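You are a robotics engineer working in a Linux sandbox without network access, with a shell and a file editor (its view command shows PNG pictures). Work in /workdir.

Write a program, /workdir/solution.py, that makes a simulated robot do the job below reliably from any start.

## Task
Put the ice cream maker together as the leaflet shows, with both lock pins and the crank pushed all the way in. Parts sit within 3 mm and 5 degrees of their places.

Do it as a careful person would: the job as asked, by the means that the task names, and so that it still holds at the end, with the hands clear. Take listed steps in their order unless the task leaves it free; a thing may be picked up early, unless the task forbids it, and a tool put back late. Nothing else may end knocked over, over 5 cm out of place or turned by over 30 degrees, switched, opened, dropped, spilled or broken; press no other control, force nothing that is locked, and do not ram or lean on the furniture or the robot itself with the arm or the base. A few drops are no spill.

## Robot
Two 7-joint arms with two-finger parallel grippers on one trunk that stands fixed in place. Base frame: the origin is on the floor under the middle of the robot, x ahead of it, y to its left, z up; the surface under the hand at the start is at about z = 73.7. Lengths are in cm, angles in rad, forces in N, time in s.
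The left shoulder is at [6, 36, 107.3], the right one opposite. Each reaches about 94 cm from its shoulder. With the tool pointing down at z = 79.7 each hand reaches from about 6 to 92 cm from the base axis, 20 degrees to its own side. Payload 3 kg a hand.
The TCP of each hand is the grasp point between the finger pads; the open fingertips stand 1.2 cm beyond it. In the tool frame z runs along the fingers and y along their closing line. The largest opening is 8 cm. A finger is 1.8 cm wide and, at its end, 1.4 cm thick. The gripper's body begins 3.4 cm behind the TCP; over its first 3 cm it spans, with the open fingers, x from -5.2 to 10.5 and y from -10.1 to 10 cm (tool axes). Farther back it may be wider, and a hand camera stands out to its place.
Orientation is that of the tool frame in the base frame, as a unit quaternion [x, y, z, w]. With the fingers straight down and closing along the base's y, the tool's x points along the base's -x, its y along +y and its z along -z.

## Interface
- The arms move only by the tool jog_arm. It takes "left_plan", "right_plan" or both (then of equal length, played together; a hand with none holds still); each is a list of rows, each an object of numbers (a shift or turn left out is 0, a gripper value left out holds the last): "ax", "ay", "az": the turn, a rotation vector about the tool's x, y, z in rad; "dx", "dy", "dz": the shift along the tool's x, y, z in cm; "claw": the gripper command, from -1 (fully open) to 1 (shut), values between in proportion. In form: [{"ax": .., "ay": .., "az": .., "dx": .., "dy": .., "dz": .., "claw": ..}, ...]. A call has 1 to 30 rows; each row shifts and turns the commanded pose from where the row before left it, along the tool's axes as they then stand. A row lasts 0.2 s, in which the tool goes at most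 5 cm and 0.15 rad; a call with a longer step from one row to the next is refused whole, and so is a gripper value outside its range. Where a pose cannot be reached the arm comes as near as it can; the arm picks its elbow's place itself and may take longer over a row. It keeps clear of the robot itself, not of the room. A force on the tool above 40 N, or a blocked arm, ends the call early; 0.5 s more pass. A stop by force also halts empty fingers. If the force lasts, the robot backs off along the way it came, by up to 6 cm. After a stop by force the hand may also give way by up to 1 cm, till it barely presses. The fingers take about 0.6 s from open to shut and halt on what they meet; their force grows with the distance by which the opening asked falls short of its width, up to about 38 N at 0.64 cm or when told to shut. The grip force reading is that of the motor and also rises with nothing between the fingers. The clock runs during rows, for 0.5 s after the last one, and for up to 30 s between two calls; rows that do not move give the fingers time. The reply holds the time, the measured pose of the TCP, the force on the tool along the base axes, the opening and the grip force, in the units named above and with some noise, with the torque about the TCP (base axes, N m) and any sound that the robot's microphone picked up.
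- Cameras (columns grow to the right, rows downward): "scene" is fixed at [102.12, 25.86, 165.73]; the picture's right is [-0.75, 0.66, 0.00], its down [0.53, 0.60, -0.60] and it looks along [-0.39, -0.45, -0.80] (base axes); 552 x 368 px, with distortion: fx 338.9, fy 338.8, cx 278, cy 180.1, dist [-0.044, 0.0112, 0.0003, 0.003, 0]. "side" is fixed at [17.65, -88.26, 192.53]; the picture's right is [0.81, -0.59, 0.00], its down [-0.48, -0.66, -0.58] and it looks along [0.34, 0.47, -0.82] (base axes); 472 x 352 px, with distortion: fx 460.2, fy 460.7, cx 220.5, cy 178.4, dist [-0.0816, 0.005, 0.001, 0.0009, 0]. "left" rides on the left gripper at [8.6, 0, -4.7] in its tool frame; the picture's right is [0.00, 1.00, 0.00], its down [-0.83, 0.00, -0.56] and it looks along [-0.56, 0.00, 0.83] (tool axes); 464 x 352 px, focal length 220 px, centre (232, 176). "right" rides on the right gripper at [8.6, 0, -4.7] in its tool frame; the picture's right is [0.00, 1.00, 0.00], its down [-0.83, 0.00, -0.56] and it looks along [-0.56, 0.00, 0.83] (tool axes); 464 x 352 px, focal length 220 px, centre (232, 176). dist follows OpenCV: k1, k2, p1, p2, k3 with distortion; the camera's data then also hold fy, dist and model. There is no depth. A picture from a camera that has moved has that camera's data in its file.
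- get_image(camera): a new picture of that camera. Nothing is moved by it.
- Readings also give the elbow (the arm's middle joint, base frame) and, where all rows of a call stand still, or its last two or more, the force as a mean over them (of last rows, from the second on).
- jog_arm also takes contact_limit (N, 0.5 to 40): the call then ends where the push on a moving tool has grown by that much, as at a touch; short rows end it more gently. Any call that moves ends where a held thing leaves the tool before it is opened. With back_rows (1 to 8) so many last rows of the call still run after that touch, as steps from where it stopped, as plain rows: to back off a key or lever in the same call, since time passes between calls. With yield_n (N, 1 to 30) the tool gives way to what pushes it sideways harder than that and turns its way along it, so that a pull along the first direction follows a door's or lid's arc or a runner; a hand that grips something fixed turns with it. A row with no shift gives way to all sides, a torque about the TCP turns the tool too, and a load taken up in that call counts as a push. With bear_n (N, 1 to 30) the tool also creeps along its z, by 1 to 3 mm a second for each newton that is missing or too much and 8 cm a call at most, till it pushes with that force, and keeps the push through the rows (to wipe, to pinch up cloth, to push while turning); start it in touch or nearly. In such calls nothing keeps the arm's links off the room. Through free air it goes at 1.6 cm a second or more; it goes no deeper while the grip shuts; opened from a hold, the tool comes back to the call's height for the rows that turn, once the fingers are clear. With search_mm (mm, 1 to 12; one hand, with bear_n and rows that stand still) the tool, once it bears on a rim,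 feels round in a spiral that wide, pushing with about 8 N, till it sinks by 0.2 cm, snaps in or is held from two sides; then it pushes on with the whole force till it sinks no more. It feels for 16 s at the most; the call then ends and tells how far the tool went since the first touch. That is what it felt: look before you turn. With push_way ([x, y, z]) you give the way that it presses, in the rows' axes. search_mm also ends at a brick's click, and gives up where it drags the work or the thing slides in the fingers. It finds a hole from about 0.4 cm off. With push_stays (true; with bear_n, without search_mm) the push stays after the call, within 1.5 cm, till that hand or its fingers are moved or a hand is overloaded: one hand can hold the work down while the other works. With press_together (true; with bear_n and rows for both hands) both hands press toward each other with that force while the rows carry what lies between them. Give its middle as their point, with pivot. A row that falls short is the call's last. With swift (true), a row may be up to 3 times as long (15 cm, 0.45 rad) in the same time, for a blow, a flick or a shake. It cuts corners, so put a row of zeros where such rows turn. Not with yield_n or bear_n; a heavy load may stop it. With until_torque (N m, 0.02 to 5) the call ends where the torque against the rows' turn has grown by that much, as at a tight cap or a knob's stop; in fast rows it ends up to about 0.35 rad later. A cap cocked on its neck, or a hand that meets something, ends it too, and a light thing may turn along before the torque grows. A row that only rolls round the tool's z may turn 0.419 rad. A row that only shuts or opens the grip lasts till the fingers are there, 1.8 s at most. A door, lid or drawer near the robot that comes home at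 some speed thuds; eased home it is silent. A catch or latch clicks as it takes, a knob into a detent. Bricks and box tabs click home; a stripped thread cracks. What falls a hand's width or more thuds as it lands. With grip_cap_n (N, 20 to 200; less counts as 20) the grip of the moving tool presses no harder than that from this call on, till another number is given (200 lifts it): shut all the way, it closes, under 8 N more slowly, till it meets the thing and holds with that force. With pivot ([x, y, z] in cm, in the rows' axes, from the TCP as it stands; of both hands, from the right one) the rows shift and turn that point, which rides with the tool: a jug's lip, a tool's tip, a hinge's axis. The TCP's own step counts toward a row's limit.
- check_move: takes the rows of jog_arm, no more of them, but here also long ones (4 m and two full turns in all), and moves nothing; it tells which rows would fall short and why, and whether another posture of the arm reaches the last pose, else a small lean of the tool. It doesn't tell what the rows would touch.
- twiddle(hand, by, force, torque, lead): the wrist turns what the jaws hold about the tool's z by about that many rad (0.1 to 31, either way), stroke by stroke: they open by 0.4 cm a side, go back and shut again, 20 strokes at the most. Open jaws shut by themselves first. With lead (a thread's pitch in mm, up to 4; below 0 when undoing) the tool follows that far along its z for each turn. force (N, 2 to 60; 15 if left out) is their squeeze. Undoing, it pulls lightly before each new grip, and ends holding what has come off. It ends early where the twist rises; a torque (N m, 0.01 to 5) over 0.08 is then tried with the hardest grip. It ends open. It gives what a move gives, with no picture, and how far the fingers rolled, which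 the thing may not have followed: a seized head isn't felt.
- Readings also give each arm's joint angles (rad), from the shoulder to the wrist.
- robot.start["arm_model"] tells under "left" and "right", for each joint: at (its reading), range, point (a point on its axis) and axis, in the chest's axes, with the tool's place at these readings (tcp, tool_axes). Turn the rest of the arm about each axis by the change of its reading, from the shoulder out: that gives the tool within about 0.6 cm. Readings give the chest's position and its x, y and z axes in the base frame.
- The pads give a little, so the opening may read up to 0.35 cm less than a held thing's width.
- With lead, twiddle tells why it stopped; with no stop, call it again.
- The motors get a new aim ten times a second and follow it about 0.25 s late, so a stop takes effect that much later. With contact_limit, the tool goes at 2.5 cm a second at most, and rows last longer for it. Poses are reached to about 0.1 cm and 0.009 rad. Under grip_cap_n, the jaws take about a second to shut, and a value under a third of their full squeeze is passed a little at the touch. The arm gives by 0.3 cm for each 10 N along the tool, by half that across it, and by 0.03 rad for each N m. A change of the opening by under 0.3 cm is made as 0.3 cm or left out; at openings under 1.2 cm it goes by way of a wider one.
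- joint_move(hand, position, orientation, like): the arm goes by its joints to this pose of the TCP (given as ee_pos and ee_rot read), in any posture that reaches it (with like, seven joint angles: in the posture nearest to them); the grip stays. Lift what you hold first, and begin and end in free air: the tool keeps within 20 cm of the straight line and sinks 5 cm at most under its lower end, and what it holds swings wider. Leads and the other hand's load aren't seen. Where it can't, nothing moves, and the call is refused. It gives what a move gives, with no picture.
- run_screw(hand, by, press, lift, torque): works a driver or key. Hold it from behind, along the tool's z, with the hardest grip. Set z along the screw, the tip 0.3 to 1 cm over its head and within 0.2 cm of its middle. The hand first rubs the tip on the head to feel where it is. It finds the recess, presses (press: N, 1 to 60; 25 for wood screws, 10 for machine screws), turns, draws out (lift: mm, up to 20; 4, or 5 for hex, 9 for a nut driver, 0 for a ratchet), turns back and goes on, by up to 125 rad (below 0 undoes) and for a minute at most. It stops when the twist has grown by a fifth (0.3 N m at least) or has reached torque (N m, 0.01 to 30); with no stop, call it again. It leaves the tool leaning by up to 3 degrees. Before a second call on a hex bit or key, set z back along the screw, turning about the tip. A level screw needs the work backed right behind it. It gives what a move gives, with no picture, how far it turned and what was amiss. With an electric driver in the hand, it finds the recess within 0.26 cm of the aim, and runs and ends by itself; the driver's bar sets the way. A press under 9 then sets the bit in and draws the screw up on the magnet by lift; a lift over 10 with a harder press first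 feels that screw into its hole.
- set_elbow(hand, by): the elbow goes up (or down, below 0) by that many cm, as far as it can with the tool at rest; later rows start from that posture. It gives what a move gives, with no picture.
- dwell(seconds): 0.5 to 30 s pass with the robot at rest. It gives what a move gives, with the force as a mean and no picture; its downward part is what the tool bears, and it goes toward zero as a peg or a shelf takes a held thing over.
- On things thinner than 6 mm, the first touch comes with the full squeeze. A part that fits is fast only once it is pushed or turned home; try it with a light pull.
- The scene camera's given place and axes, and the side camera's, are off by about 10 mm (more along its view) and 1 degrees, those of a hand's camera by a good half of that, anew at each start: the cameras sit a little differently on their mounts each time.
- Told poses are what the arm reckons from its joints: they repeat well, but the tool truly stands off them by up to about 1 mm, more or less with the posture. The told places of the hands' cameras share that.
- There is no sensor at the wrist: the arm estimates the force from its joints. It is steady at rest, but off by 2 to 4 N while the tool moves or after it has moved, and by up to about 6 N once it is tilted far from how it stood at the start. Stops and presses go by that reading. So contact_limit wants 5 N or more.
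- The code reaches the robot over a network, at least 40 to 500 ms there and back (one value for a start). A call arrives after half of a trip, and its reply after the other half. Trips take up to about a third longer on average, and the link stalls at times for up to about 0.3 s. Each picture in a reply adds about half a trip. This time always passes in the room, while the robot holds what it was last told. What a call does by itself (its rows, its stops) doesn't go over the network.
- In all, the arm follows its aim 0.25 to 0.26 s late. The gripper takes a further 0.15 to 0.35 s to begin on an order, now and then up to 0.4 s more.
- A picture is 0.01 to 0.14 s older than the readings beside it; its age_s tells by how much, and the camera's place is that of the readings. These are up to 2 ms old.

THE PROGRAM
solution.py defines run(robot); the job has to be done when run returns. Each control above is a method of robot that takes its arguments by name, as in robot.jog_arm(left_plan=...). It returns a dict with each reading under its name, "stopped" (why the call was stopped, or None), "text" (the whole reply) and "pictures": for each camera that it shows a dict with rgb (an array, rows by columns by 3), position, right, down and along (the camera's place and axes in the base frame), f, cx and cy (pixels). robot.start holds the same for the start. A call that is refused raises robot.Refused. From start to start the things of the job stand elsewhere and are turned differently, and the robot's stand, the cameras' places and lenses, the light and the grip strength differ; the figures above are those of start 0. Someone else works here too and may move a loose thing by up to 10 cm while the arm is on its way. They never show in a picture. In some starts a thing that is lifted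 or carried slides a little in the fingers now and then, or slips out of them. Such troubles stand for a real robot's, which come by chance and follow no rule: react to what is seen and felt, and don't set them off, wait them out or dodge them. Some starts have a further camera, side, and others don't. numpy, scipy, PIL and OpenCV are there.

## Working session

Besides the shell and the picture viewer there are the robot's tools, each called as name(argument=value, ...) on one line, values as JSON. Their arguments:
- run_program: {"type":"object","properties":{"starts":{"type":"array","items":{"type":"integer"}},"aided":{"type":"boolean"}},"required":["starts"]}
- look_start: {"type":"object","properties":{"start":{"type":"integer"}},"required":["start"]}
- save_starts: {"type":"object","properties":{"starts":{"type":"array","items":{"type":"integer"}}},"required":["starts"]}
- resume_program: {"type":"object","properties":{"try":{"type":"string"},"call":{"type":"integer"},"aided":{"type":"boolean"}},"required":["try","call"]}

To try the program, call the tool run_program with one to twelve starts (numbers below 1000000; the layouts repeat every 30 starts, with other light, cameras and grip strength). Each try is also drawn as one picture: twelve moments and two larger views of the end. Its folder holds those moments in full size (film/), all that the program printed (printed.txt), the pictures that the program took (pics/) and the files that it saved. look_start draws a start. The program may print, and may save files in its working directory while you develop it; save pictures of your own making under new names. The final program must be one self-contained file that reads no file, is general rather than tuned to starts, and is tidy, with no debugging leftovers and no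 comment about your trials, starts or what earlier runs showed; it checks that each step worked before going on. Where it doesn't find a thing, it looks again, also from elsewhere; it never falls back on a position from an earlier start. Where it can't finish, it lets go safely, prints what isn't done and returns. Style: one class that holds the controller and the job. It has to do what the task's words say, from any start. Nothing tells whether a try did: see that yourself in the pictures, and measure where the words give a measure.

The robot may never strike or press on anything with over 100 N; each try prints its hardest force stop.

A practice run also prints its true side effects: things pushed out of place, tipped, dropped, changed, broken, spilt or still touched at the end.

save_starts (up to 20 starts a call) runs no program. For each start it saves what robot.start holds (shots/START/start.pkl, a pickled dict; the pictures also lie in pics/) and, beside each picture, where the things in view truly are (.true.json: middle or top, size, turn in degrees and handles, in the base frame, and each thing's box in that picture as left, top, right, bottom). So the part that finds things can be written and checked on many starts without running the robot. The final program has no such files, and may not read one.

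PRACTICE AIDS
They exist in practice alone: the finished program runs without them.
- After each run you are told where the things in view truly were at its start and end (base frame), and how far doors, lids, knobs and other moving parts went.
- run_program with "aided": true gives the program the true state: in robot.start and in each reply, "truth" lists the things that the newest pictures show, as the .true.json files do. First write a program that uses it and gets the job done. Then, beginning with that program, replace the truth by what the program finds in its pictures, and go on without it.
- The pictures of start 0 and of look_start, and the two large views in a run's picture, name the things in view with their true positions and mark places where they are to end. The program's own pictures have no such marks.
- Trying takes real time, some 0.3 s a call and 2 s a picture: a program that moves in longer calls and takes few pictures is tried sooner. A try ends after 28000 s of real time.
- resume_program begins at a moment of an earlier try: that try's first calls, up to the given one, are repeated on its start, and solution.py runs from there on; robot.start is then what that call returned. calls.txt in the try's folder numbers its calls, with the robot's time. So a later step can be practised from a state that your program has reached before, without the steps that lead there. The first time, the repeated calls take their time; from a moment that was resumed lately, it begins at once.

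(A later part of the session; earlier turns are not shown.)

```bash
cd /workdir && cat src/4_parts.py
```

```text
# ---------------------------------------------------------------- the hand, and how each part is taken and fitted

SIDE = {"left": 1, "right": -1}
OTHER = {"left": "right", "right": "left"}
TRAY = {"left": "tray 1", "right": "tray 2"}
# The hand behind the fingers, as boxes in the tool frame: body, plug, camera, its strut, wrist.
HAND_BOXES = np.array([[(-2.3, 2.3), (-10.2, 10.2), (-11, -3.4)], [(-5.2, 0), (-1.6, 1.6), (-7.8, -4.3)],
                       [(7, 10.5), (-1.7, 1.7), (-8, -4.4)], [(0, 8), (-1.2, 1.2), (-10, -6.5)],
                       [(-5, 5), (-10, 5), (-24, -11)]])
HAND_CORNERS = np.array([corner for sides in HAND_BOXES for corner in product(*sides)])
HAND_CLOUD = np.array([point for sides in HAND_BOXES
                       for point in product(*(np.linspace(a, b, int((b - a) / 2) + 2) for a, b in sides))])
FINGER_BOX = np.array([[(-0.95, 0.95), (0, 1.45), (-3.4, 1.2)]])
FINGER_FLARE = 0.58
FREE_HEIGHT = 21.5
# By how many cm a newton two arms give that press against each other.
GIVE = 0.06


def box_distance(boxes, points):
    outside = np.maximum(boxes[:, None, :, 0] - points, points - boxes[:, None, :, 1])
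    return norm(outside.clip(0), axis=2).min(initial=99)


def pointing(yaw=0, pitch=0):
    """The tool down with its camera looking along yaw, then swung by pitch to point that way too."""
    return rz(yaw) @ ry(-pitch) @ DOWN


def tip_drop(pitch):
    """How far the lowest edge of pitched fingertips lies under the TCP."""
    return 1.2 * np.cos(np.radians(pitch)) + 0.9 * abs(np.sin(np.radians(pitch)))


def looking(point, yaw, slant, distance, roll=0):
    """The tool pose from which the hand's camera looks at a point."""
    return shift(*point) @ rz(yaw) @ ry(180 - slant) @ rz(90 + roll) @ shift(z=-distance) @ inv(MOUNT)


def touching(point, yaw, pitches, swings=(0,)):
    """Tool poses whose shut fingertips meet an upright face at a point, coming along yaw."""
    return [shift(*point) @ rz(yaw) @ rx(swing) @ pointing(0, pitch) @ shift(0.9, 0, -1.2) @ rz(flip)
            for pitch, swing, flip in product(pitches, swings, (0, 180))]


def grips(poses, width, opening, cost=0.0):
    """Tool poses in a part's frame, each also with the hand turned round."""
    return [SimpleNamespace(pose=pose @ rz(flip), width=width, opening=opening, cost=cost)
            for pose, flip in product(poses, HALVES)]


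def across_frame(x, z, aside, depth, leans, pitches=(0,)):
    """Tool poses that lean to either side round a line along the frame, the tips depth past it."""
    return [shift(x, 0, z) @ rx(side * lean) @ shift(0, -side * aside, tip_drop(pitch) - depth) @ pointing(0, pitch)
            for side, lean, pitch in product((1, -1), leans, pitches)]


def over_crank(along, down, depth, yaw):
    """Tool poses on a crank that lies on either side, along its shaft and down its arm, the tips depth under it."""
    return [rx(90 * side) @ shift(along, -down * side, tip_drop(pitch) - depth) @ pointing(yaw, pitch)
            for side, pitch in product((1, -1), PITCHES)]


# A grip that costs this much only serves to fetch a part, which is then taken anew.
FETCH = 25
ROUND = range(0, 360, 30)
HALVES = (0, 180)
PITCHES = (0, -10, 10, -20, 20, -30, 30, -40, 40)
GRIPS = {
    "tub": grips([rz(a) @ shift(0, 7.25, z) @ DOWN for a, z in product(range(0, 360, 15), (11.6, 12.9))
                  if abs(a % 180 - 90) > 25], 1.0, 3.2),
    "bracket": grips([shift(-8.9, 0.15, 14) @ pointing(0, p) for p in (0, 20, 40)], 3.7, 6),
    "pinned bracket": grips([shift(-8.7, -0.66, 14) @ pointing(0, p) for p in (0, 20, 40)], 5.3, 7.5),
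    "can": grips([rz(a) @ shift(0, 3.85, 10.1) @ pointing(0, p) for a, p in product(ROUND, PITCHES)], 0.38, 2)
    + grips([rz(a) @ shift(0, 3.85, 10.4) @ pointing(0, p) for a, p in product(HALVES, (-62, -50, 50, 62))], 0.38, 2, FETCH),
    "dasher": grips([shift(z=13) @ pointing(a, p) for a, p in product((0, 45, 90, 135), PITCHES)], 0.8, 4)
    + grips([shift(z=1.1) @ pointing(a, p) for a, p in product((45, 135, 225, 315), (90, 105, 120))], 0.8, 3, FETCH),
    "cover": grips([shift(z=1.42 + tip_drop(p)) @ pointing(a, p) for a, p in product(ROUND[:6], PITCHES)], 2.3, 5),
    "gear": grips([shift(z=0.2 + tip_drop(p)) @ pointing(a, p) for a, p in product(ROUND[:6], PITCHES)], 4.0, 6.5),
    "frame": grips([shift(z=3.4) @ pointing(a, p) for a, p in product((0, -20, 20, -32, 32), PITCHES)], 4.1, 6.5)
    + grips([shift(-5.2, 0, 2.9) @ pointing(0, p) for p in PITCHES], 1.4, 4, 7)
    + grips(across_frame(3.6, 4.4, 0.1, 0.85, (25, 30, 35, 37, 39)) + across_frame(6, 4.4, 0.1, 0.85, (15, 30)), 2.2, 4.4, 8)
    + grips(across_frame(-5.2, 2.9, 0, 0.7, (90,), PITCHES[:7]), 1.0, 2.6, FETCH)
    + grips(across_frame(5.2, 4.4, 0.55, 1.2, (70, 80, 90), PITCHES[:7]), 3.1, 4.4, FETCH),
    "pin": grips([shift(0, -1.5, tip_drop(p) - 0.72) @ pointing(90, p) for p in (0, 10, 15, 20, 25, 30, 40)], 1.5, 3.2)
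    + grips([shift(0, y, tip_drop(p) - 0.6) @ pointing(90, p) for y, p in product((-1.4, -0.8, -0.2), PITCHES)], 1.5, 2.4, FETCH)
    + grips([shift(0, 0.8, tip_drop(p) - 0.6) @ pointing(0, p) for p in PITCHES], 4.7, 6, FETCH + 2),
    "crank": grips(over_crank(0.32, 1.75, 0.85, 90), 0.72, 2.2) + grips(over_crank(3.3, 7.5, 0.75, 0), 1.95, 3.8, FETCH)
    + grips(over_crank(-3, 0, 0.45, 0) + over_crank(-6, 0, 0.4, 0), 0.95, 2.6, FETCH + 1),
}
# The share of a thing's edges that pictures must confirm for it to be found beyond doubt.
SURE = {"tray": 0.36, "tub": 0.3, "can": 0.45, "dasher": 0.36, "cover": 0.45, "gear": 0.29, "frame": 0.34, "pin": 0.3, "crank": 0.36}
# How a thing may lie on a level top, as it should first, and by what turn about the upright it looks the same (0: by any).
RESTS = {
    "tray": [(SAME, 180)],
    "tub": [(SAME, 180)],
    "can": [(SAME, 0), (shift(z=4) @ ry(90), 360)],
    "dasher": [(SAME, 90), (shift(z=2.58) @ ry(90) @ rz(45), 360)],
    "cover": [(SAME, 0)],
    "gear": [(SAME, 0)],
    "frame": [(SAME, 360), *((shift(z=z) @ rx(side * tilt), 360) for side in (1, -1) for z, tilt in ((0.66, 70), (2.08, 90)))],
    "pin": [(shift(z=0.8), 360)],
    "crank": [(shift(z=1) @ rx(side), 360) for side in (-90, 90)],
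}


def step(hand, seat, turns, way, run, force=0, braces=None, presses=None):
    """A step of the leaflet: the seat in the tub's frame, the turns that the part may have there, the way it goes
    in and the length over which it is guided. A push fit also has the force that starts it, the places where
    the other hand backs the tub, and those where fingertips can press it."""
    return SimpleNamespace(hand=hand, seat=seat, turns=turns, way=np.array(way, float), run=run,
                           force=force, braces=braces, presses=presses)


STEPS = {
    "can": step("left", shift(z=1.2), ROUND, -UP, 11.7),
    "dasher": step("left", shift(z=1.6), (0, 90, 180, 270), -UP, 10.4),
    "cover": step("left", shift(z=11.2), ROUND, -UP, 4.6),
    "gear": step("left", shift(z=13.7), ROUND, -UP, 2.1),
    "frame": step("right", shift(z=12.8), HALVES, -UP, 2.4),
    "pin 1": step("right", shift(8.07, -1.75, 14.0), range(0, 360, 15), (0, 1, 0), 3.2, 17,
                  touching((8.1, 2.1, 14.4), -90, (35, 45, 55), (0, 8, 15)), touching((0, -1.6, 0), 90, (35, 45))),
    "pin 2": step("right", shift(-8.07, -1.75, 14.0), range(0, 360, 15), (0, 1, 0), 3.2, 17,
                  touching((-8.1, 2.1, 14.4), -90, (35, 45, 55), (0, 15, 30)), touching((0, -1.6, 0), 90, (35, 45))),
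    "crank": step("right", shift(10.9, 0, 17.2), (60, 75, 90, 270, 285, 300), (-1, 0, 0), 6.3, 27,
                  touching((-9.85, 0, 14.5), 0, (25, 40), (-20, 0, 20)), touching((0.64, 0, 0), 180, (30,), (-20, 0, 20))),
}
# Tool poses, about the root of the crank's handle, that hold it midway through a stroke.
HANDLE_HOLDS = [shift(x=5) @ rx(swing) @ pointing(180, pitch) @ shift(z=-0.3)
                for pitch, swing in product((12, 20), (-12, 0, 12, 25, 37, 50))]


def kind_of(name):
    return name.split()[0]
```

```bash
cd /workdir && sed -n 1,430p src/5_job.py
```

```text
class Assembler:
    """Drives the two arms and does the leaflet's steps. A RuntimeError tells of a mishap to recover from."""

    def __init__(self, robot):
        self.robot = robot
        self.readings = robot.start
        self.shoulders = {hand: np.add(robot.start["chest position"], robot.start["arm_model"][hand]["point"][0])
                          for hand in SIDE}
        self.corrections = {hand: SAME for hand in SIDE}
        self.table = 74.0
        self.poses = {}
        self.clutter = np.zeros((0, 3))
        self.racks = np.zeros((0, 3))
        self.held = None
        self.backing = None
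        self.done = []

    # ------------------------------------------------------------ moving

    def tool(self, hand):
        pose = shift(*self.readings[f"{hand}_ee_pos"])
        pose[:3, :3] = Rotation.from_quat(self.readings[f"{hand}_ee_rot"]).as_matrix()
        return pose

    def opening(self, hand):
        return self.readings[f"{hand}_grip_width"]

    def force(self, hand):
        return np.array(self.readings[f"{hand}_wrist_force"])

    def posture(self, hand, tools):
        """The tool's lean as a rotation vector, its yaw, its roll from the middle of its range, and the wrist."""
        axis, place = tools[..., :3, 2], tools[..., :3, 3]
        lean = unit(np.cross(axis, UP)) * np.arctan2(norm(axis[..., :2], axis=-1), -axis[..., 2])[..., None]
        middle = heading(np.moveaxis(place - self.shoulders[hand], -1, 0)) - 45 * SIDE[hand]
        roll = wrap(heading([tools[..., 1, 1] - tools[..., 0, 0], -tools[..., 1, 0] - tools[..., 0, 1]]) - middle)
        flange = place - 20.7 * axis
        wrist = flange + 8.8 * unit(np.cross(np.cross(axis, self.shoulders[hand] - flange), axis))
        return lean, middle + roll, roll, wrist

    def line(self, hand, start, end, shares):
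        """Poses on the straight way between two, rolling the way round that the wrist can go."""
        (lean, lean_end), (yaw, yaw_end), *_ = self.posture(hand, np.array([start, end]))
        return [shift(*(start + k * (end - start))[:3, 3]) @ turn(lean + k * (lean_end - lean))
                @ pointing(yaw + k * (yaw_end - yaw)) for k in shares]

    def rows(self, hand, path):
        steps = [inv(a) @ b for a, b in zip([self.tool(hand), *path], path)]
        return [dict(zip(("dx", "dy", "dz", "ax", "ay", "az"), map(float, [*s[:3, 3], *rotvec(s)]))) for s in steps]

    def play(self, hand, rows, **options):
        """Runs rows; tells whether a touch that was asked for ended them."""
        for first in range(0, len(rows), 30):
            self.readings = self.robot.jog_arm(**{f"{hand}_plan": rows[first:first + 30]}, **options)
            if self.held and self.opening(self.held.hand) < self.held.width / 2:
                raise RuntimeError(f"the {self.held.name} slipped out of the fingers")
            if self.readings["stopped"]:
                if "contact_limit" in options:
                    return True
                raise RuntimeError(f"the {hand} arm was stopped: {self.readings['stopped']}")
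        return False

    def move(self, hand, *targets, pace=4.5):
        """Goes through the targets in eased straight legs, at most pace cm a row."""
        path, start = [], self.tool(hand)
        for end in targets:
            lean, yaw, *_ = self.posture(hand, np.array([start, end]))
            swing = norm(lean[1] - lean[0]) + np.radians(abs(yaw[1] - yaw[0]))
            count = int(1.5 * max(norm((end - start)[:3, 3]) / pace, swing / 0.14)) + 1
            shares = np.arange(1, count + 1) / count
            path += self.line(hand, start, end, shares ** 2 * (3 - 2 * shares))
            start = end
        self.play(hand, self.rows(hand, path))
        if norm((self.tool(hand) - start)[:3, 3]) > 1.5:
            raise RuntimeError(f"the {hand} arm did not get where it should")

    def settle(self, hand, target):
        """Goes to a pose nearby and takes out the error of place that the joints' play leaves."""
        self.move(hand, target, pace=1)
        for _ in range(2):
            error = (target - self.tool(hand))[:3, 3]
            if norm(error) > 0.07:
                self.play(hand, self.rows(hand, [shift(*error) @ self.tool(hand)]))

    def feel(self, hand, way, limit, pace=0.3):
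        """Goes straight by the vector way till the push has grown by limit; tells whether it has."""
        count = int(norm(way) / pace) + 1
        path = [shift(*way * k / count) @ self.tool(hand) for k in range(1, count + 1)]
        return self.play(hand, self.rows(hand, path), contact_limit=limit)

    def creep(self, hand, target):
        """Goes to the place of a pose nearby, ever more slowly; tells whether it met something."""
        way = (target - self.tool(hand))[:3, 3]
        path = [shift(*way * (1 - k ** 2)) @ self.tool(hand) for k in np.linspace(0.93, 0, 15)]
        return self.play(hand, self.rows(hand, path), contact_limit=7)

    def feel_round(self, hand, way, force):
        """Bears along the direction way and circles, so that the held part sinks into a hole nearby."""
        self.readings = self.robot.jog_arm(**{f"{hand}_plan": [{"dz": 0.0}] * 10}, bear_n=force, search_mm=5,
                                           push_way=(way @ self.tool(hand)[:3, :3]).tolist())

    def raised(self, hand, tool):
        """The pose, lifted till the hand and its load pass over all the parts."""
        points = [HAND_CORNERS, [1.5 * UP]]
        if self.held and self.held.hand == hand:
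            points.append(transform(self.held.pose, SHAPES[kind_of(self.held.name)].cloud))
        lowest = transform(tool, np.concatenate(points))[:, 2].min()
        return shift(z=max(0, self.table + FREE_HEIGHT - lowest)) @ tool

    def travel(self, hand, target):
        """Goes up, over and down to a pose; beside the other hand the tool does not turn."""
        way, end = [self.raised(hand, self.tool(hand))], self.raised(hand, target)
        leaving, nearing = (norm((pose - self.tool(OTHER[hand]))[:2, 3]) < 22 for pose in (way[0], end))
        if leaving:
            way.append(shift(y=22 * SIDE[hand]) @ way[0])
        if nearing:
            way.append(shift(*(way[-1] - end)[:2, 3]) @ end)
        self.move(hand, *way, end, target, pace=3.5 if self.held else 4.8)

    def park(self, hand):
        """Takes a hand out of the other's way; a load stays over the table."""
        rest, loaded = shift(38, 42 * SIDE[hand], self.table + 38) @ DOWN, self.held and self.held.hand == hand
        if loaded:
            reach = (self.middle(TRAY[hand]) - self.shoulders[hand])[:2] + [0, 5 * SIDE[hand]]
            spot = self.shoulders[hand][:2] + unit(reach) * min(norm(reach), 68)
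            rest = self.raised(hand, shift(*spot) @ pointing(self.posture(hand, self.tool(hand))[1]))
        if norm((self.tool(hand) - rest)[:3, 3]) > 3:
            self.travel(hand, rest)
            if not loaded:
                self.unwind(hand)

    def unwind(self, hand):
        """Takes out the twist that the upper arm gathers over many moves, before it runs a joint into its stop."""
        if abs(self.readings[f"{hand}_joint angles"][2]) > 0.4:
            with suppress(self.robot.Refused):
                self.readings = self.robot.joint_move(
                    hand=hand, position=self.readings[f"{hand}_ee_pos"], orientation=self.readings[f"{hand}_ee_rot"],
                    like=self.robot.start[f"{hand}_joint angles"])

    def set_fingers(self, hand, opening):
        self.play(hand, [{"claw": float(np.clip(1 - opening / 4, -1, 1))}])

    # ------------------------------------------------------------ choosing poses

    def cloud(self, name, pose=None):
        return transform(self.poses[name] if pose is None else pose, SHAPES[kind_of(name)].cloud)

    def obstacles(self, *left_out):
        return np.concatenate([self.clutter] + [self.cloud(name) for name in self.poses if name not in left_out])

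    def strain(self, hand, tools):
        """What each pose costs the arm in stretch, roll and lean; infinite beyond its reach."""
        lean, _, roll, wrist = self.posture(hand, np.array(tools))
        stretch = norm(wrist - self.shoulders[hand], axis=-1)
        cost = ((stretch - 63).clip(0) / 4) ** 3 + (roll / 115) ** 4 + (norm(lean, axis=-1) / 0.55) ** 2
        return np.where((stretch < 71.85) & (abs(roll) < 152), cost, np.inf)

    def crowding(self, hand, tool, opening, others, own=np.zeros((0, 3))):
        """What a pose costs for want of room; infinite where hand or forearm would touch. The fingers may touch own."""
        everything = np.concatenate([others, own])
        everything = everything[norm(everything - tool[:3, 3], axis=1) < 45]
        wrist = self.posture(hand, tool)[3]
        along = unit(self.shoulders[hand] - wrist)
        forearm = norm(everything - wrist - ((everything - wrist) @ along).clip(0)[:, None] * along, axis=1)
        near = transform(inv(tool), others[norm(others - tool[:3, 3], axis=1) < 10])
        near[:, 1] = abs(near[:, 1]) - opening / 2 - FINGER_FLARE * (-0.3 - near[:, 2]).clip(0)
        room = min(box_distance(HAND_BOXES, transform(inv(tool), everything)) - 0.3, box_distance(FINGER_BOX, near) - 0.05,
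                   transform(tool, HAND_CORNERS)[:, 2].min() - self.table - 0.9, forearm.min(initial=99) - 7)
        return 0.6 / (room + 0.25) if room > 0 else np.inf

    def rate(self, hand, tools, *room):
        return np.array([cost + self.crowding(hand, tool, *room) if cost < np.inf else cost
                         for tool, cost in zip(tools, self.strain(hand, tools))])

    def reachable(self, hand, *targets):
        """Asks the arm whether it can travel to the first target and go on through the others."""
        start, end = self.raised(hand, self.tool(hand)), self.raised(hand, targets[0])
        rows = self.rows(hand, self.line(hand, start, end, np.linspace(0.1, 1, 8)) + list(targets))
        return "fall short" not in self.robot.check_move(**{f"{hand}_plan": rows})["text"]

    def cheapest(self, hand, tools, costs):
        """The number of the cheapest pose, or row of poses, that the arm says it reaches, or None."""
        return next((i for i in np.argsort(costs)[:10]
                     if costs[i] < np.inf and self.reachable(hand, *np.reshape(tools[i], (-1, 4, 4)))), None)

    def brace_costs(self, name, tool):
        """What each way to back the tub costs while the hand that pushes stands at tool."""
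        job = STEPS[name]
        others = np.concatenate([self.obstacles("tub", name), transform(tool, HAND_CLOUD)])
        return self.rate(OTHER[job.hand], self.poses["tub"] @ job.braces, 0, others, self.cloud("tub"))

    def seatings(self, name, hand, in_hand, width):
        """The poses that the part may take in the tub, the tool's pose for each, and its cost."""
        job, tub, others = STEPS[name], self.poses["tub"], self.obstacles(name)
        seats = [job.seat @ turn(job.way * np.radians(angle)) for angle in job.turns]
        tools = tub @ seats @ inv(in_hand)
        costs = np.concatenate([self.rate(hand, [tool], width + 0.8, others, self.cloud(name, tub @ seat))
                                for seat, tool in zip(seats, tools)])
        if name == "frame":
            # The wrong way round, the brackets only hold the frame for a new grip.
            costs[1] += FETCH - 10
        if job.braces:
            costs += [self.brace_costs(name, tool).min() if cost < np.inf and hand == job.hand else np.inf
                      for tool, cost in zip(tools, costs)]
        return seats, tools, costs

    def seat_costs(self, name, hand):
        """What each grip costs at the seat; where it does not serve there, what a fetch costs."""
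        return np.array([min(FETCH, grip.cost + self.seatings(name, hand, inv(grip.pose), grip.width)[2].min())
                         if grip.cost < FETCH else grip.cost for grip in GRIPS[kind_of(name)]])

    def grip_costs(self, name, hand, pose, more=np.zeros((0, 3))):
        """What each grip costs on a part at a pose; infinite where a fingertip would go under what the part lies on."""
        others, own, costs = np.concatenate([self.obstacles(name), more]), self.cloud(name, pose), []
        for grip in GRIPS[kind_of(name)]:
            tool = pose @ grip.pose
            lowest = tool[2, 3] - abs(tool[2, :3]) @ (0.9, grip.opening / 2 + 1.3, 1.2)
            costs.extend(self.rate(hand, [tool], grip.opening, others, own)
                         if lowest > min(own[:, 2].min(), self.table + 0.6) - 0.25 else [np.inf])
        return np.array(costs)

    def choose_grip(self, name, hand):
        choices, pose = GRIPS[kind_of(name)], self.poses[name]
        costs = self.grip_costs(name, hand, pose) + self.seat_costs(name, hand)
        best = self.cheapest(hand, [pose @ grip.pose for grip in choices], costs)
        return None if best is None else choices[best]

    def free_places(self, name):
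        """Poses in which a part can lie on a tray or between the trays, clear of everything."""
        taken, racks = cKDTree(self.obstacles(name)), cKDTree(self.racks[:, :2])
        trays = np.concatenate([self.cloud(tray) for tray in TRAY.values()])[:, :2]
        dice = np.random.default_rng(0)
        spots = dice.uniform(trays.min(0), trays.max(0), (2000, 2))
        spots = spots[(self.inside(spots, *TRAY.values()) > 6) & (norm(spots - self.poses["tub"][:2, 3], axis=1) > 12)]
        for spot, (rest, _) in product(spots, RESTS[kind_of(name)]):
            on_tray = any(abs(transform(inv(self.poses[tray]), [*spot, self.table])).max() < 15 for tray in TRAY.values())
            pose = shift(*spot, self.table + 0.6 * on_tray) @ rz(dice.uniform(0, 360)) @ rest
            points = self.cloud(name, pose)[::3]
            if taken.query(points)[0].min() > 1.5 and racks.query(points[:, :2])[0].min() > 2.5:
                yield pose

    # ------------------------------------------------------------ looking

    def picture(self, hand):
        picture = self.robot.get_image(camera=hand)["pictures"][hand]
        return make_view(picture, self.tool(hand), self.opening(hand), self.corrections[hand])

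    def middle(self, name):
        return transform(self.poses[name], SHAPES[kind_of(name)].middle)

    def screens(self, *left_out):
        """The triangles of the parts that stand about and may hide others."""
        return [transform(pose, SHAPES[kind_of(name)].triangles) for name, pose in self.poses.items()
                if name not in (*left_out, *TRAY.values(), self.held and self.held.name)]

    def look_at(self, hand, point, distance=26):
        """Two pictures of a point from the left and the right of the arm's line to it."""
        self.park(OTHER[hand])
        views, bearing = [], heading(point - self.shoulders[hand])
        for aside in (-25, 25):
            tools = [self.raised(hand, looking(point, bearing + aside, slant, distance * farther))
                     for slant, farther in ((25, 1), (35, 1), (42, 1.15), (48, 1.4), (55, 1.8))]
            self.travel(hand, tools[np.argmin(self.strain(hand, tools) + np.arange(5))])
            views.append(self.picture(hand))
        return views

    def refit(self, name, views, spread, starts=None, sure=False):
        """Fits a thing from its last pose or from given ones, and keeps the result if the views confirm it."""
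        shape, screens = SHAPES[kind_of(name)], self.screens(name)
        if name == "tub":
            spread = (*spread[:3], 0, 0, spread[5])
            if "frame" in self.done:
                shape, screens = SHAPES["framed tub"], self.screens("tub", "frame")
        fits = []
        for start in [self.poses[name]] if starts is None else starts:
            middle = transform(start, shape.middle)
            coarse = [shrunk(view, shape.grain * view.f / norm(view.pose[:3, 3] - middle)) for view in views]
            fits.append(fit(shape, start, coarse, shift(*middle), spread, screens, 7 if len(views) < 3 else 5))
        pose, share = max(fits, key=lambda result: result[1], default=(None, 0))
        confirmed = share > SURE[kind_of(name)] * (1 if sure else 0.8)
        if confirmed:
            self.place(name, pose)
        return confirmed

    def place(self, name, pose):
        """Notes a thing's pose; the tub stands level, and what sits in it goes with it."""
        if name == "tub":
            pose = shift(*transform(pose, 12 * UP) - 12 * UP) @ rz(heading(pose[:, 0]))
            for part in self.riders():
                self.poses[part] = pose @ inv(self.poses["tub"]) @ self.poses[part]
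        self.poses[name] = pose

    def riders(self):
        return [name for name in STEPS if name in self.poses and self.seat_error(name)[1] < 1.5]

    def seat_guesses(self, name):
        """Poses that a part may have in its seat or on its way in."""
        job = STEPS[name]
        angles = {"dasher": range(0, 90, 15), "frame": HALVES, "crank": range(0, 360, 6)}.get(name, [0])
        return [self.poses["tub"] @ job.seat @ shift(*-job.way * short) @ turn(job.way * np.radians(angle))
                for short, angle in product(np.linspace(0, 0.85 * job.run, 6) if job.braces else [0], angles)]

    def seek(self, name, views, low=(35, -80), high=(105, 80), sure=False):
        """Searches a patch of the table for a thing; one that was seen before may have fallen over or into its seat."""
        kind = kind_of(name)
        floor = self.table + (0 if kind in ("tub", "tray") else 0.45)
        rivals = [other for other in self.poses if other != name and (kind_of(other) == "tray") == (kind == "tray")]
        taken = cKDTree(np.concatenate([np.zeros((1, 3)), *map(self.cloud, rivals)]))
        starts = [pose for rest, period in RESTS[kind][:None if name in self.poses else 1]
                  for pose in search(SHAPES[kind], shift(z=floor) @ rest, period, views, low, high, 6)
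                  if np.mean(taken.query(self.cloud(name, pose))[0] < 0.8) < 0.4
                  and not ("tub" in rivals and norm((pose - self.poses["tub"])[:2, 3]) < 7.5)]
        if name in STEPS and name in self.poses:
            starts += self.seat_guesses(name)
        return self.refit(name, views, (0.5, 0.5, 0.5, 4, 4, 5), starts, sure)

    def face_label(self, views, before):
        """Turns the tub's pose end for end if its label, or else its pose before, speaks for that."""
        tub = self.poses["tub"]
        evidence = sum(label_evidence(view, tub) - label_evidence(view, tub @ rz(180)) for view in views)
        if evidence + 2 * tub[:3, 0] @ before[:3, 0] < 0:
            self.place("tub", tub @ rz(180))

    def locate(self, name, hand):
        """Looks for a thing where it was, then around there, then all over the table."""
        before, spread = self.poses[name], (0.5, 0.5, 0.25, 3, 3, 4)
        views = self.look_at(hand, self.middle(name), 30 if name == "tub" else 25)
        if self.refit(name, views, spread, sure=True):
            return
        if not self.seek(name, views, self.middle(name)[:2] - 15, self.middle(name)[:2] + 15, sure=True):
            for eye, place in (("left", "tray 1"), ("left", "tub"), ("right", "tub"), ("right", "tray 2")):
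                views += self.look_at(eye, self.middle(place), 42)
            if not self.seek(name, views):
                raise RuntimeError(f"the {name} is nowhere to be seen")
        if name == "tub":
            self.face_label(views, before)
        if not self.refit(name, self.look_at(hand, self.middle(name)), spread, sure=name in self.riders()):
            raise RuntimeError(f"a closer look does not confirm the {name}")

    def survey(self):
        """Calibrates both hand cameras on a round of views, and finds the table and all things in them."""
        views, spots = [], []
        for hand, side in SIDE.items():
            self.park(OTHER[hand])
            self.set_fingers(hand, 8)
            own = []
            for x, y, yaw, slant, distance, roll in ((66, 48, 15, 25, 46, 0), (70, 26, 50, 40, 48, -10),
                                                     (68, 24, -10, 10, 41, 0), (68, 14, -45, 17, 43, 65),
                                                     (72, 14, -75, 42, 50, 10), (74, 14, -15, 52, 47, -15),
                                                     (74, 2, -20, 36, 48, 15)):
                self.travel(hand, looking((x, y * side, self.table), yaw * side, slant, distance, roll * side))
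                own.append(self.picture(hand))
            self.corrections[hand], seen = calibrate(own)
            for view in own:
                view.pose = view.told @ self.corrections[hand]
            views += own
            spots.extend(seen)
        spots, levels = np.array(spots), self.table + np.arange(-5, 5, 0.05)
        votes = sum(np.exp(-((spots[:, 2:] - levels - floor) / 0.2) ** 2).sum(0) for floor in (0, 0.6))
        self.table = levels[votes.argmax()]
        for name in ("tub", "tray 1", "tray 2", "can", "dasher", "cover", "gear", "frame", "crank", "pin 1", "pin 2"):
            if not self.seek(name, views, sure=True):
                for hand, side in SIDE.items():
                    views += self.look_at(hand, np.array([72, 32 * side, self.table]), 40)
                if not self.seek(name, views):
                    raise RuntimeError(f"the {name} is nowhere to be seen")
            self.table = self.poses["tub"][2, 3]
        self.face_label(views, 0 * SAME)
        self.poses["tray 1"], self.poses["tray 2"] = sorted((self.poses["tray 1"], self.poses["tray 2"]), key=lambda p: -p[1, 3])
        self.racks = np.concatenate([self.cloud(name) for name in ("dasher", "pin 1", "pin 2", "crank")])
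        spots = spots[abs(spots[:, 2] - self.table - 20) < 17]
        spots = spots[cKDTree(self.obstacles("tray 1", "tray 2")).query(spots)[0] > 6]
        spots = spots[cKDTree(spots).query(spots, [12])[0][:, 0] < 3]
        if len(spots) > 1:
            groups = fclusterdata(spots, 7, "distance")
            self.clutter = spots[groups == np.bincount(groups).argmax()]

    def see_held(self):
        """Measures how the held part sits in the fingers; gives the picture, with the part as a blind spot."""
        held, view = self.held, self.picture(self.held.hand)
        shape = SHAPES[kind_of(held.name)]

        def best_fit(starts, factors=(1,)):
            fits = [(view.tool @ start, 0) for start in starts]
            for factor in factors:
                spread = np.multiply((0.2, 0.1, 0.25, 1.5, 3, 2), factor ** 0.7)
                least = 0.93 * max(share for _, share in fits) * (factor == 1)
                fits = [fit(shape, pose, [shrunk(view, factor)], view.tool, spread) for pose, share in fits if share >= least]
            return max(fits, key=lambda result: result[1])

        pose, share = best_fit([held.pose])
        rival, rolled = (pose, share), held.name == "frame" and abs(self.opening(held.hand) - held.gap) > 0.12
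        if shape.radius < 3.5:
            # A wide search for the tilt of a small part would go astray.
            rival = best_fit([shift(x, 0, z) @ held.pose for x, z in product((-0.3, 0, 0.3), (-0.2, 0.2, 0.5))])
        elif share < 0.85 * held.share or rolled:
            turns = [*map(ry, range(-20, 21, 10)), *map(rx, (-24, -16, -8, 8, 16, 24) * rolled)]
            rival = best_fit([shift(z=z) @ turned @ held.pose for z, turned in product((-0.2, 0.4), turns)], (4, 2, 1))
        if rival[1] > 1.1 * share:
            pose, share = rival
        held.pose, held.share, held.gap = inv(view.tool) @ pose, share, self.opening(held.hand)
        view.blind = np.concatenate([view.blind, transform(pose, shape.triangles)])
        return view

    # ------------------------------------------------------------ the tub's place

    def inside(self, spots, *names):
        """How far each spot lies inside a band stretched round some things."""
        sides = ConvexHull(np.concatenate([self.cloud(name) for name in names])[:, :2]).equations
        return -(spots @ sides[:, :2].T + sides[:, 2]).max(1)

    def station_costs(self, tubs):
        """What the steps still to do cost the arms with the tub at each of these poses."""
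        def best(hand, tools):
            return self.strain(hand, tubs[:, None] @ np.array(tools)).min(1).clip(0, 50)

        # The right hand works before the label, which must therefore not face the left arm.
        facing = wrap(heading(tubs[:, :2, 1].T) - heading((tubs[:, :3, 3] - self.shoulders["left"]).T))
        costs = [((58 - abs(facing)).clip(0) / 6) ** 2,
                 best("right", [STEPS["crank"].seat @ shift(5, 0, -7.5) @ rx(swing) @ pointing(180, 20) for swing in (0, 25)])]
        for name, job in STEPS.items():
            if name not in self.done and job.braces:
                grip = pointing(90, 20) if name != "crank" else shift(y=-1.75) @ pointing(90, 20)
                costs += [best(job.hand, [shift(*-job.way * back) @ job.seat @ grip]) for back in (0, job.run + 1)]
                costs.append(best(OTHER[job.hand], job.braces))
                costs.append(3 * (21 - norm((tubs - self.poses[name])[:, :2, 3], axis=1)).clip(0) * (name not in self.riders()))
            elif name not in self.done:
                costs.append(best(job.hand, [shift(z=28) @ pointing(a, p) for a, p in product((0, 180), (-15, 0, 15))]))
```

```bash
cd /workdir && sed -n 430,850p src/5_job.py
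```

```text
                costs.append(best(job.hand, [shift(z=28) @ pointing(a, p) for a, p in product((0, 180), (-15, 0, 15))]))
        return np.transpose(costs)

    def choose_station(self):
        """A free place and a turn for the tub where both arms work best, with a free straight way to it."""
        here = self.poses["tub"][:2, 3]
        spots = here + np.array(list(product(np.arange(-30, 12, 1.5), np.arange(-21, 22, 1.5))))
        low = cKDTree(self.obstacles("tub", *self.done)[:, :2])
        way = np.min([low.query(here + k * (spots - here))[0] for k in np.linspace(0, 1, 12)], axis=0)
        free = (self.inside(spots, *TRAY.values()) > 5.5) & (low.query(spots)[0] > 8.5) & (way >= min(7.8, low.query(here)[0] - 0.1))
        for name in STEPS:
            if name not in self.done:
                free &= norm(spots - self.poses[name][:2, 3], axis=1) > 18
        tubs = np.array([shift(*spot, self.table) @ rz(yaw) for spot in [here, *spots[free]] for yaw in range(-110, 31, 10)])
        return tubs[np.argmin(self.station_costs(tubs).sum(1) + 0.05 * norm(tubs[:, :2, 3] - here, axis=1))]

    def slide_tub(self, goal):
        """Slides and turns the tub toward a pose, as far as one hold goes."""
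        def way(grip, part):
            tub = self.poses["tub"]
            angle = wrap(heading(goal[:, 0]) - heading(tub[:, 0])) * part
            return [shift(*k * (goal - tub)[:2, 3]) @ tub @ rz(k * angle) @ grip.pose for k in np.linspace(0, 1, 7)]

        holds = GRIPS["pinned bracket" if "pin 2" in self.riders() else "bracket" if "frame" in self.riders() else "tub"]
        own, others, options = self.cloud("tub"), self.obstacles("tub"), []
        for hand, grip, part in product(SIDE, holds, (1, 0.5, 0)):
            tools = way(grip, part)
            cost = self.strain(hand, tools).max() + 20 * (1 - part) + grip.pose[2, 3]
            if cost < np.inf:
                cost += max(self.crowding(hand, tools[0], grip.opening, others, own),
                            *(self.crowding(hand, tool, grip.opening, self.obstacles("tub", *self.riders())) for tool in tools))
                options.append((cost, hand, grip, part))
        for cost, hand, grip, part in sorted(options, key=lambda option: option[0])[:12]:
            self.park(OTHER[hand])
            if cost < np.inf and self.reachable(hand, *way(grip, part)):
                break
        else:
            raise RuntimeError("there is no hold to move the tub by")
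        self.take_hold("tub", hand, grip)
        tools = way(grip, part)
        path = [pose for a, b in zip(tools, tools[1:]) for pose in self.line(hand, a, b, np.linspace(0.2, 1, 5))]
        try:
            self.play(hand, self.rows(hand, path))
        finally:
            self.place("tub", self.tool(hand) @ inv(grip.pose))
            self.set_fingers(hand, grip.opening)
        self.locate("tub", hand)

    def arrange_tub(self):
        """Brings the tub to where both hands reach all that is left to do."""
        for _ in range(4):
            goal = self.choose_station()
            now, then = self.station_costs(np.array([self.poses["tub"], goal]))
            if now.max() < then.max() + (4 if self.done else 2):
                return
            self.slide_tub(goal)

    # ------------------------------------------------------------ handling parts

    def take_hold(self, name, hand, grip, stand_off=5):
        """Comes near, makes sure that the thing is still there, and shuts the fingers on it."""
        self.set_fingers(hand, grip.opening)
        self.travel(hand, self.raised(hand, self.poses[name] @ grip.pose @ shift(z=-stand_off)))
        for approach in (self.move, self.settle):
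            if not self.refit(name, [self.picture(hand)], (0.4, 0.4, 0.08, 0.5, 0.5, 3)):
                raise RuntimeError(f"the {name} is no longer where it was")
            tool = self.poses[name] @ grip.pose
            approach(hand, tool @ shift(z=-4))
        if self.creep(hand, tool):
            if norm((tool - self.tool(hand))[:3, 3]) > 0.5:
                tips = [(0, side * (grip.opening / 2 + 0.7), 1.2) for side in (1, -1)]
                self.clutter = np.concatenate([self.clutter, transform(self.tool(hand), tips)])
                raise RuntimeError(f"the fingers met something on the way to the {name}")
            self.move(hand, self.tool(hand) @ shift(z=-0.15))
        self.set_fingers(hand, 0)
        excess = self.opening(hand) - grip.width
        if not -0.2 - 0.15 * grip.width < excess < 0.4 + 0.15 * grip.width:
            self.set_fingers(hand, grip.opening)
            raise RuntimeError(f"the fingers did not get the {name}")
        return SimpleNamespace(name=name, hand=hand, pose=inv(self.tool(hand)) @ self.poses[name], width=self.opening(hand),
                               gap=grip.width, share=0.6, mishaps=0, fetched=grip.cost >= FETCH or excess > 0.35)

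    def pick(self, name):
        for hand in (STEPS[name].hand, OTHER[STEPS[name].hand]):
            self.park(OTHER[hand])
            grip = self.choose_grip(name, hand)
            if grip:
                break
        else:
            raise RuntimeError(f"no hand can get at the {name}")
        self.held = self.take_hold(name, hand, grip)
        self.move(hand, shift(z=3) @ self.tool(hand), pace=1)
        self.move(hand, self.raised(hand, self.tool(hand)), pace=3.5)
        self.see_held()

    def release(self, back=0 * UP):
        """Opens the fingers a little and draws them off the part."""
        held, self.held = self.held, None
        self.poses[held.name] = self.tool(held.hand) @ held.pose
        self.set_fingers(held.hand, held.width + 1.0)
        self.move(held.hand, shift(*back) @ self.tool(held.hand) @ shift(z=-4), pace=1.5)

    def set_down(self):
        """Puts the held part on the free spot from which it is best taken anew, or else back where it was."""
        name, hand, in_hand = self.held.name, self.held.hand, self.held.pose
        self.park(OTHER[hand])
        taker, others = STEPS[name].hand, self.obstacles(name)
        places = np.array([self.poses[name], *(self.free_places(name) if name != "dasher" else [])])
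        tools = places @ inv(in_hand)
        costs = self.rate(hand, tools, self.held.width + 1, others) + 100 * (np.arange(len(places)) == 0)
        onward = self.seat_costs(name, taker)
        handy = self.strain(taker, [shift(*place[:3, 3]) @ DOWN for place in places]) < 1
        for i in np.flatnonzero(handy & (costs < 100))[:25]:
            costs[i] += min(0, (self.grip_costs(name, taker, places[i]) + onward).min() - 50)
        best = self.cheapest(hand, tools, costs)
        if best is None:
            self.held.fetched = False
            raise RuntimeError(f"there is no place to put the {name} down")
        self.travel(hand, shift(z=5) @ tools[best])
        self.see_held()
        self.settle(hand, shift(z=5) @ places[best] @ inv(self.held.pose))
        self.feel(hand, -6.5 * UP, 7, 0.25)
        self.release()
        self.poses[name] = places[best]

    def hand_over(self):
        """Lets the other hand take the held part by a grip that serves at the seat; tells whether there was one."""
        name, giver, taker = self.held.name, self.held.hand, OTHER[self.held.hand]
        spot = shift(*self.poses["tub"][:3, 3] + [0, 0, 36])
        offers = [spot @ rz(-SIDE[giver] * way) @ pointing(0, lean) @ rz(roll)
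                  for way, lean, roll in product((45, 70, 95), (45, 65), range(0, 360, 45))]
        onward = self.seat_costs(name, taker)
        onward[onward >= FETCH] = np.inf
        takes = [self.grip_costs(name, taker, offer @ self.held.pose, transform(offer, HAND_CLOUD)) + onward for offer in offers]
        self.park(taker)
        best = self.cheapest(giver, offers, self.strain(giver, offers) + np.min(takes, axis=1))
        if best is None:
            return False
        self.travel(giver, offers[best])
        self.see_held()
        origin, self.poses[name] = self.poses[name], self.tool(giver) @ self.held.pose
        try:
            held = self.take_hold(name, taker, GRIPS[kind_of(name)][takes[best].argmin()], 12)
            self.release()
        finally:
            self.poses[name] = origin
        self.held = held
        self.park(giver)
        self.see_held()
        return True

    def aim(self, name, seat):
        """Measures the part and the tub in the same pictures, and lines the part up just short of its way in."""
        job, hand = STEPS[name], self.held.hand

        def ready(back):
            return self.poses["tub"] @ shift(*-job.way * (job.run + back)) @ seat @ inv(self.held.pose)

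        views = []
        for aside in (-4, 4):
            tool = shift(z=4) @ ready(1.5) @ shift(y=aside)
            tools = [shift(*nearer * unit((self.shoulders[hand] - tool[:3, 3])[:2])) @ tool for nearer in (0, 3, 6)]
            tool = tools[np.argmin(self.strain(hand, tools) + [0, 3, 6])]
            (self.move if views else self.travel)(hand, tool)
            views.append(self.see_held())
        if not self.refit("tub", views, (0.4, 0.4, 0.1, 0.2, 0.2, 3)):
            raise RuntimeError("the tub is no longer where it was")
        self.move(hand, ready(0.8), pace=2)
        self.see_held()
        self.settle(hand, ready(0.5))

    def way_in(self, name):
        return self.poses["tub"][:3, :3] @ STEPS[name].way

    def short_by(self, name):
        """How far the held part still has to go to its seat."""
        job = STEPS[name]
        return (job.seat - inv(self.poses["tub"]) @ self.tool(self.held.hand) @ self.held.pose)[:3, 3] @ job.way

    def lower_in(self, name, seat):
        hand = self.held.hand
        self.aim(name, seat)
        if self.short_by(name) < 6 or not self.feel(hand, -UP * (self.short_by(name) - 2.5), 8, 0.5):
            self.settle(hand, self.poses["tub"] @ shift(z=self.short_by(name)) @ seat @ inv(self.held.pose))
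            if not self.feel(hand, -UP * (self.short_by(name) + 0.8), 9, 0.2):
                raise RuntimeError(f"the {name} meets no seat")
        if self.short_by(name) > 0.3:
            self.feel_round(hand, -UP, 12)
        if self.short_by(name) > 1.0:
            raise RuntimeError(f"the {name} does not go in")
        self.release()

    def brace(self, name, pushing):
        """Sets the other hand's fingertips behind the tub, in line with a push by the tool at the pose pushing."""
        job = STEPS[name]
        hand = OTHER[job.hand]
        self.park(job.hand)
        best = self.cheapest(hand, self.poses["tub"] @ job.braces, self.brace_costs(name, pushing))
        if best is None:
            raise RuntimeError("the other hand cannot get behind the tub")
        self.set_fingers(hand, 0)
        self.travel(hand, self.poses["tub"] @ shift(*job.way * 1.5 + 3 * UP) @ job.braces[best])
        if not self.refit("tub", [self.picture(hand)], (0.3, 0.3, 0.05, 0, 0, 2)):
            raise RuntimeError("the tub is no longer where it was")
        self.move(hand, self.poses["tub"] @ shift(*job.way) @ job.braces[best], pace=2)
        self.backing = self.poses["tub"] @ job.braces[best]
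        self.settle(hand, self.backing)

    def push_home(self, name, end):
        """Pushes in stages to the tool's place end, on till the stop is felt, and eases off again."""
        hand, other = STEPS[name].hand, OTHER[STEPS[name].hand]
        way = self.way_in(name)
        for stages in range(int(norm(end - self.tool(hand)[:3, 3]) / 1.8) + 1, 0, -1):
            # Both arms yield to the fit's drag; unless that is made up for, the tub leans and the part binds.
            self.play(other, self.rows(other, [shift(*(self.backing - self.tool(other))[:2, 3]) @ self.tool(other)]))
            rest = (end - self.tool(hand)[:3, 3]) * [1, 1, 0]
            if self.feel(hand, rest - way * (rest @ way) * (1 - 1 / stages), 20, 0.15):
                break
        else:
            self.feel(hand, way * 3, 12, 0.12)
        back = np.clip(GIVE * (self.force(other) - self.force(hand)) @ way / 2, 0, 1.5)
        self.move(hand, shift(*-way * back) @ self.tool(hand), pace=0.4)

    def unbrace(self, name):
        hand = OTHER[STEPS[name].hand]
        self.move(hand, shift(*self.way_in(name) * 1.5) @ self.tool(hand), pace=0.6)

    def start_in(self, name):
        """Gets the held part's tip into its hole. A tight fit feels like a rim; only a harder push tells them apart."""
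        job, held, hand = STEPS[name], self.held, self.held.hand
        way, start, share = self.way_in(name), self.tool(hand), held.share
        blocked = self.feel(hand, way * (1.6 + GIVE * 0.7 * job.force), 0.7 * job.force, 0.1)
        if blocked:
            self.feel_round(hand, way, job.force)
            # Both hands give way at a stop, which leaves the tub leaning.
            depth = (self.tool(hand) - start - self.tool(OTHER[hand]) + self.backing)[:3, 3] @ way - 0.4
            self.settle(hand, shift(*depth * way) @ start)
            self.move(OTHER[hand], self.backing, pace=0.5)
            blocked = depth < 1.4 and self.feel(hand, way * (1.6 - depth + GIVE * job.force), job.force, 0.1)
        self.see_held()
        askew = between((self.tool(hand) @ held.pose)[:3, :3] @ job.way, way) > 12 or held.share < 0.5 * share
        if blocked or askew or self.short_by(name) > job.run - 0.8:
            held.fetched = askew
            self.move(hand, shift(*-way) @ start, pace=0.5)
            raise RuntimeError(f"the {name} missed its hole")

    def push_in(self, name, seat):
        self.brace(name, self.poses["tub"] @ seat @ inv(self.held.pose))
        self.aim(name, seat)
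        end = self.tool(self.held.hand)[:3, 3] + self.way_in(name) * self.short_by(name)
        self.start_in(name)
        self.push_home(name, end)
        self.unbrace(name)
        self.release(-self.way_in(name))

    def press_in(self, name):
        """Pushes a pin or the crank that sticks out, with the shut fingertips."""
        job, short = STEPS[name], self.seat_error(name)[0]
        tools = self.poses["tub"] @ job.seat @ job.presses
        best = self.cheapest(job.hand, tools, self.rate(job.hand, tools, 0, self.obstacles(name), self.cloud(name)))
        if best is None:
            raise RuntimeError(f"the hand cannot get at the {name}")
        self.brace(name, tools[best])
        self.set_fingers(job.hand, 0)
        start = self.poses["tub"] @ shift(*-job.way * (short + 1)) @ job.seat @ job.presses[best]
        self.travel(job.hand, start)
        self.push_home(name, start[:3, 3] + self.way_in(name) * (short + 1))
        self.move(job.hand, start, pace=0.6)
        self.unbrace(name)

    def seat_error(self, name):
        """How far a part stands short of its seat and beside it, and by what angle it is off."""
        job = STEPS[name]
        pose = inv(job.seat) @ inv(self.poses["tub"]) @ self.poses[name]
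        centre = job.way * (SHAPES[kind_of(name)].middle @ job.way)
        gap = centre - transform(pose, centre)
        angle = np.degrees(norm(rotvec(pose))) if name == "frame" else between(pose[:3, :3] @ job.way, job.way)
        return gap @ job.way, norm(np.cross(gap, job.way)), angle

    def is_seated(self, name):
        short, beside, angle = self.seat_error(name)
        return -0.6 < short < (0.35 if STEPS[name].braces else 0.45) and beside < 0.5 and angle < 5

    def inspect(self, name, hand):
        """Looks at the tub and the part just put there; tells whether it sits in its seat."""
        job = STEPS[name]
        views = self.look_at(hand, transform(self.poses["tub"], job.seat[:3, 3] * [0.5, 0.5, 0] + 13 * UP), 22)
        if not self.refit("tub", views, (0.5, 0.5, 0.1, 0, 0, 4)):
            raise RuntimeError("the tub is no longer where it was")
        starts = [self.poses[name], *self.seat_guesses(name)]
        return self.refit(name, views, (0.3, 0.3, 0.3, 2, 2, 3), starts) and self.is_seated(name)

    def crank_angle(self):
        return np.degrees(rotvec(inv(self.poses["tub"] @ STEPS["crank"].seat) @ self.poses["crank"])[0])

    def turn_crank(self, first, last):
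        """Turns the crank by its handle from one angle to another; the hand leans along with it."""
        job = STEPS["crank"]
        hand, others = job.hand, self.obstacles("crank")
        cranks = np.array([self.poses["tub"] @ job.seat @ rx(angle) for angle in np.linspace(first, last, 14)])
        strokes = [cranks @ shift(z=-7.5) @ rx(-(first + last) / 2) @ hold for hold in HANDLE_HOLDS]
        costs = sum(self.rate(hand, [tools[k] for tools in strokes], 4, others, self.cloud("crank", cranks[k])) for k in (0, -1))
        best = self.cheapest(hand, strokes, costs)
        if best is None:
            raise RuntimeError("the hand cannot get at the crank's handle")
        tool, *path = strokes[best]
        self.set_fingers(hand, 4)
        self.travel(hand, tool @ shift(z=-4))
        self.settle(hand, tool @ shift(z=-3))
        if self.creep(hand, tool):
            raise RuntimeError("the fingers met something on the way to the handle")
        self.set_fingers(hand, 0)
        try:
            self.play(hand, self.rows(hand, path))
            self.poses["crank"] = cranks[-1]
        finally:
            self.set_fingers(hand, 5)
            self.move(hand, self.tool(hand) @ shift(z=-5), pace=1.5)

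    def hang_crank(self):
        """Turns the crank till it hangs as the leaflet shows it; tells whether it does and still sits home."""
        for _ in range(3):
            angle = self.crank_angle()
            if abs(angle) < 2.5:
                break
            # Pads and wrist give a little, so the hand goes past the bottom.
            stops = np.linspace(angle, -2 * np.sign(angle), int(abs(angle) / 40) + 2)
            for first, last in zip(stops, stops[1:]):
                self.turn_crank(first, last)
            if not self.inspect("crank", STEPS["crank"].hand):
                return False
        return abs(self.crank_angle()) < 3.5

    def recover(self):
        """Notes a part that was lost or is badly held, and takes both hands away."""
        held, self.readings = self.held, self.robot.dwell(seconds=1)
        if held and self.opening(held.hand) < 0.15:
            self.poses[held.name], self.held = shift(*self.tool(held.hand)[:2, 3], self.table + 0.6), None
        elif held:
            held.mishaps += 1
            if held.mishaps == 2 or held.share < 0.15 or self.opening(held.hand) < held.width / 2:
                held.width, held.fetched = self.opening(held.hand), True
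        for hand in SIDE:
            self.move(hand, self.raised(hand, self.tool(hand)), pace=2)
        for hand in SIDE:
            self.park(hand)

    def choose_seat(self):
        """The pose in the tub that the held part is best brought to, or None if it has to be taken anew."""
        held = self.held
        self.park(OTHER[held.hand])
        seats, tools, costs = self.seatings(held.name, held.hand, held.pose, held.width)
        best = None if held.fetched else self.cheapest(held.hand, tools, costs)
        return None if best is None else seats[best]

    def attempt(self, name):
        """Takes a part a stage further; tells whether it then sits in its seat."""
        job = STEPS[name]
        if not self.held:
            self.arrange_tub()
            self.locate(name, job.hand)
            if job.braces and name in self.riders():
                self.press_in(name)
                return self.inspect(name, job.hand)
            if self.is_seated(name):
                return True
            self.pick(name)
        seat = self.choose_seat()
        lay_flat = name in ("dasher", "frame") and between(self.poses[name][:3, 2], UP) > 45
        if seat is None and lay_flat and self.hand_over():
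            seat = self.choose_seat()
        if seat is None:
            self.set_down()
            return False
        hand = self.held.hand
        (self.push_in if job.braces else self.lower_in)(name, seat)
        return self.inspect(name, hand)

    def install(self, name):
        for retry in range(8):
            try:
                if retry:
                    self.recover()
                    self.locate("tub", OTHER[self.held.hand] if self.held else STEPS[name].hand)
                if self.attempt(name) and (name != "crank" or self.hang_crank()):
                    self.done.append(name)
                    return
            except (RuntimeError, self.robot.Refused) as mishap:
                print(f"{name}: {mishap}")
        raise RuntimeError(f"the {name} could not be fitted")

    def withdraw(self):
        """Puts down what is still held, at the worst anywhere on its tray, and takes both hands away."""
        for retry in range(3):
            try:
                self.recover()
                if self.held and retry:
                    self.park(self.held.hand)
                    self.feel(self.held.hand, -FREE_HEIGHT * UP, 7, 0.5)
                    self.release()
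                elif self.held:
                    self.set_down()
                for hand in SIDE:
                    self.park(hand)
                return
            except (RuntimeError, self.robot.Refused) as mishap:
                print(f"withdrawing: {mishap}")

    def run(self):
        try:
            self.survey()
            for name in STEPS:
                self.install(name)
        except (RuntimeError, self.robot.Refused) as mishap:
            print(f"Stopped: {mishap}. Not done: {', '.join(name for name in STEPS if name not in self.done)}")
        self.withdraw()


def run(robot):
    Assembler(robot).run()
```

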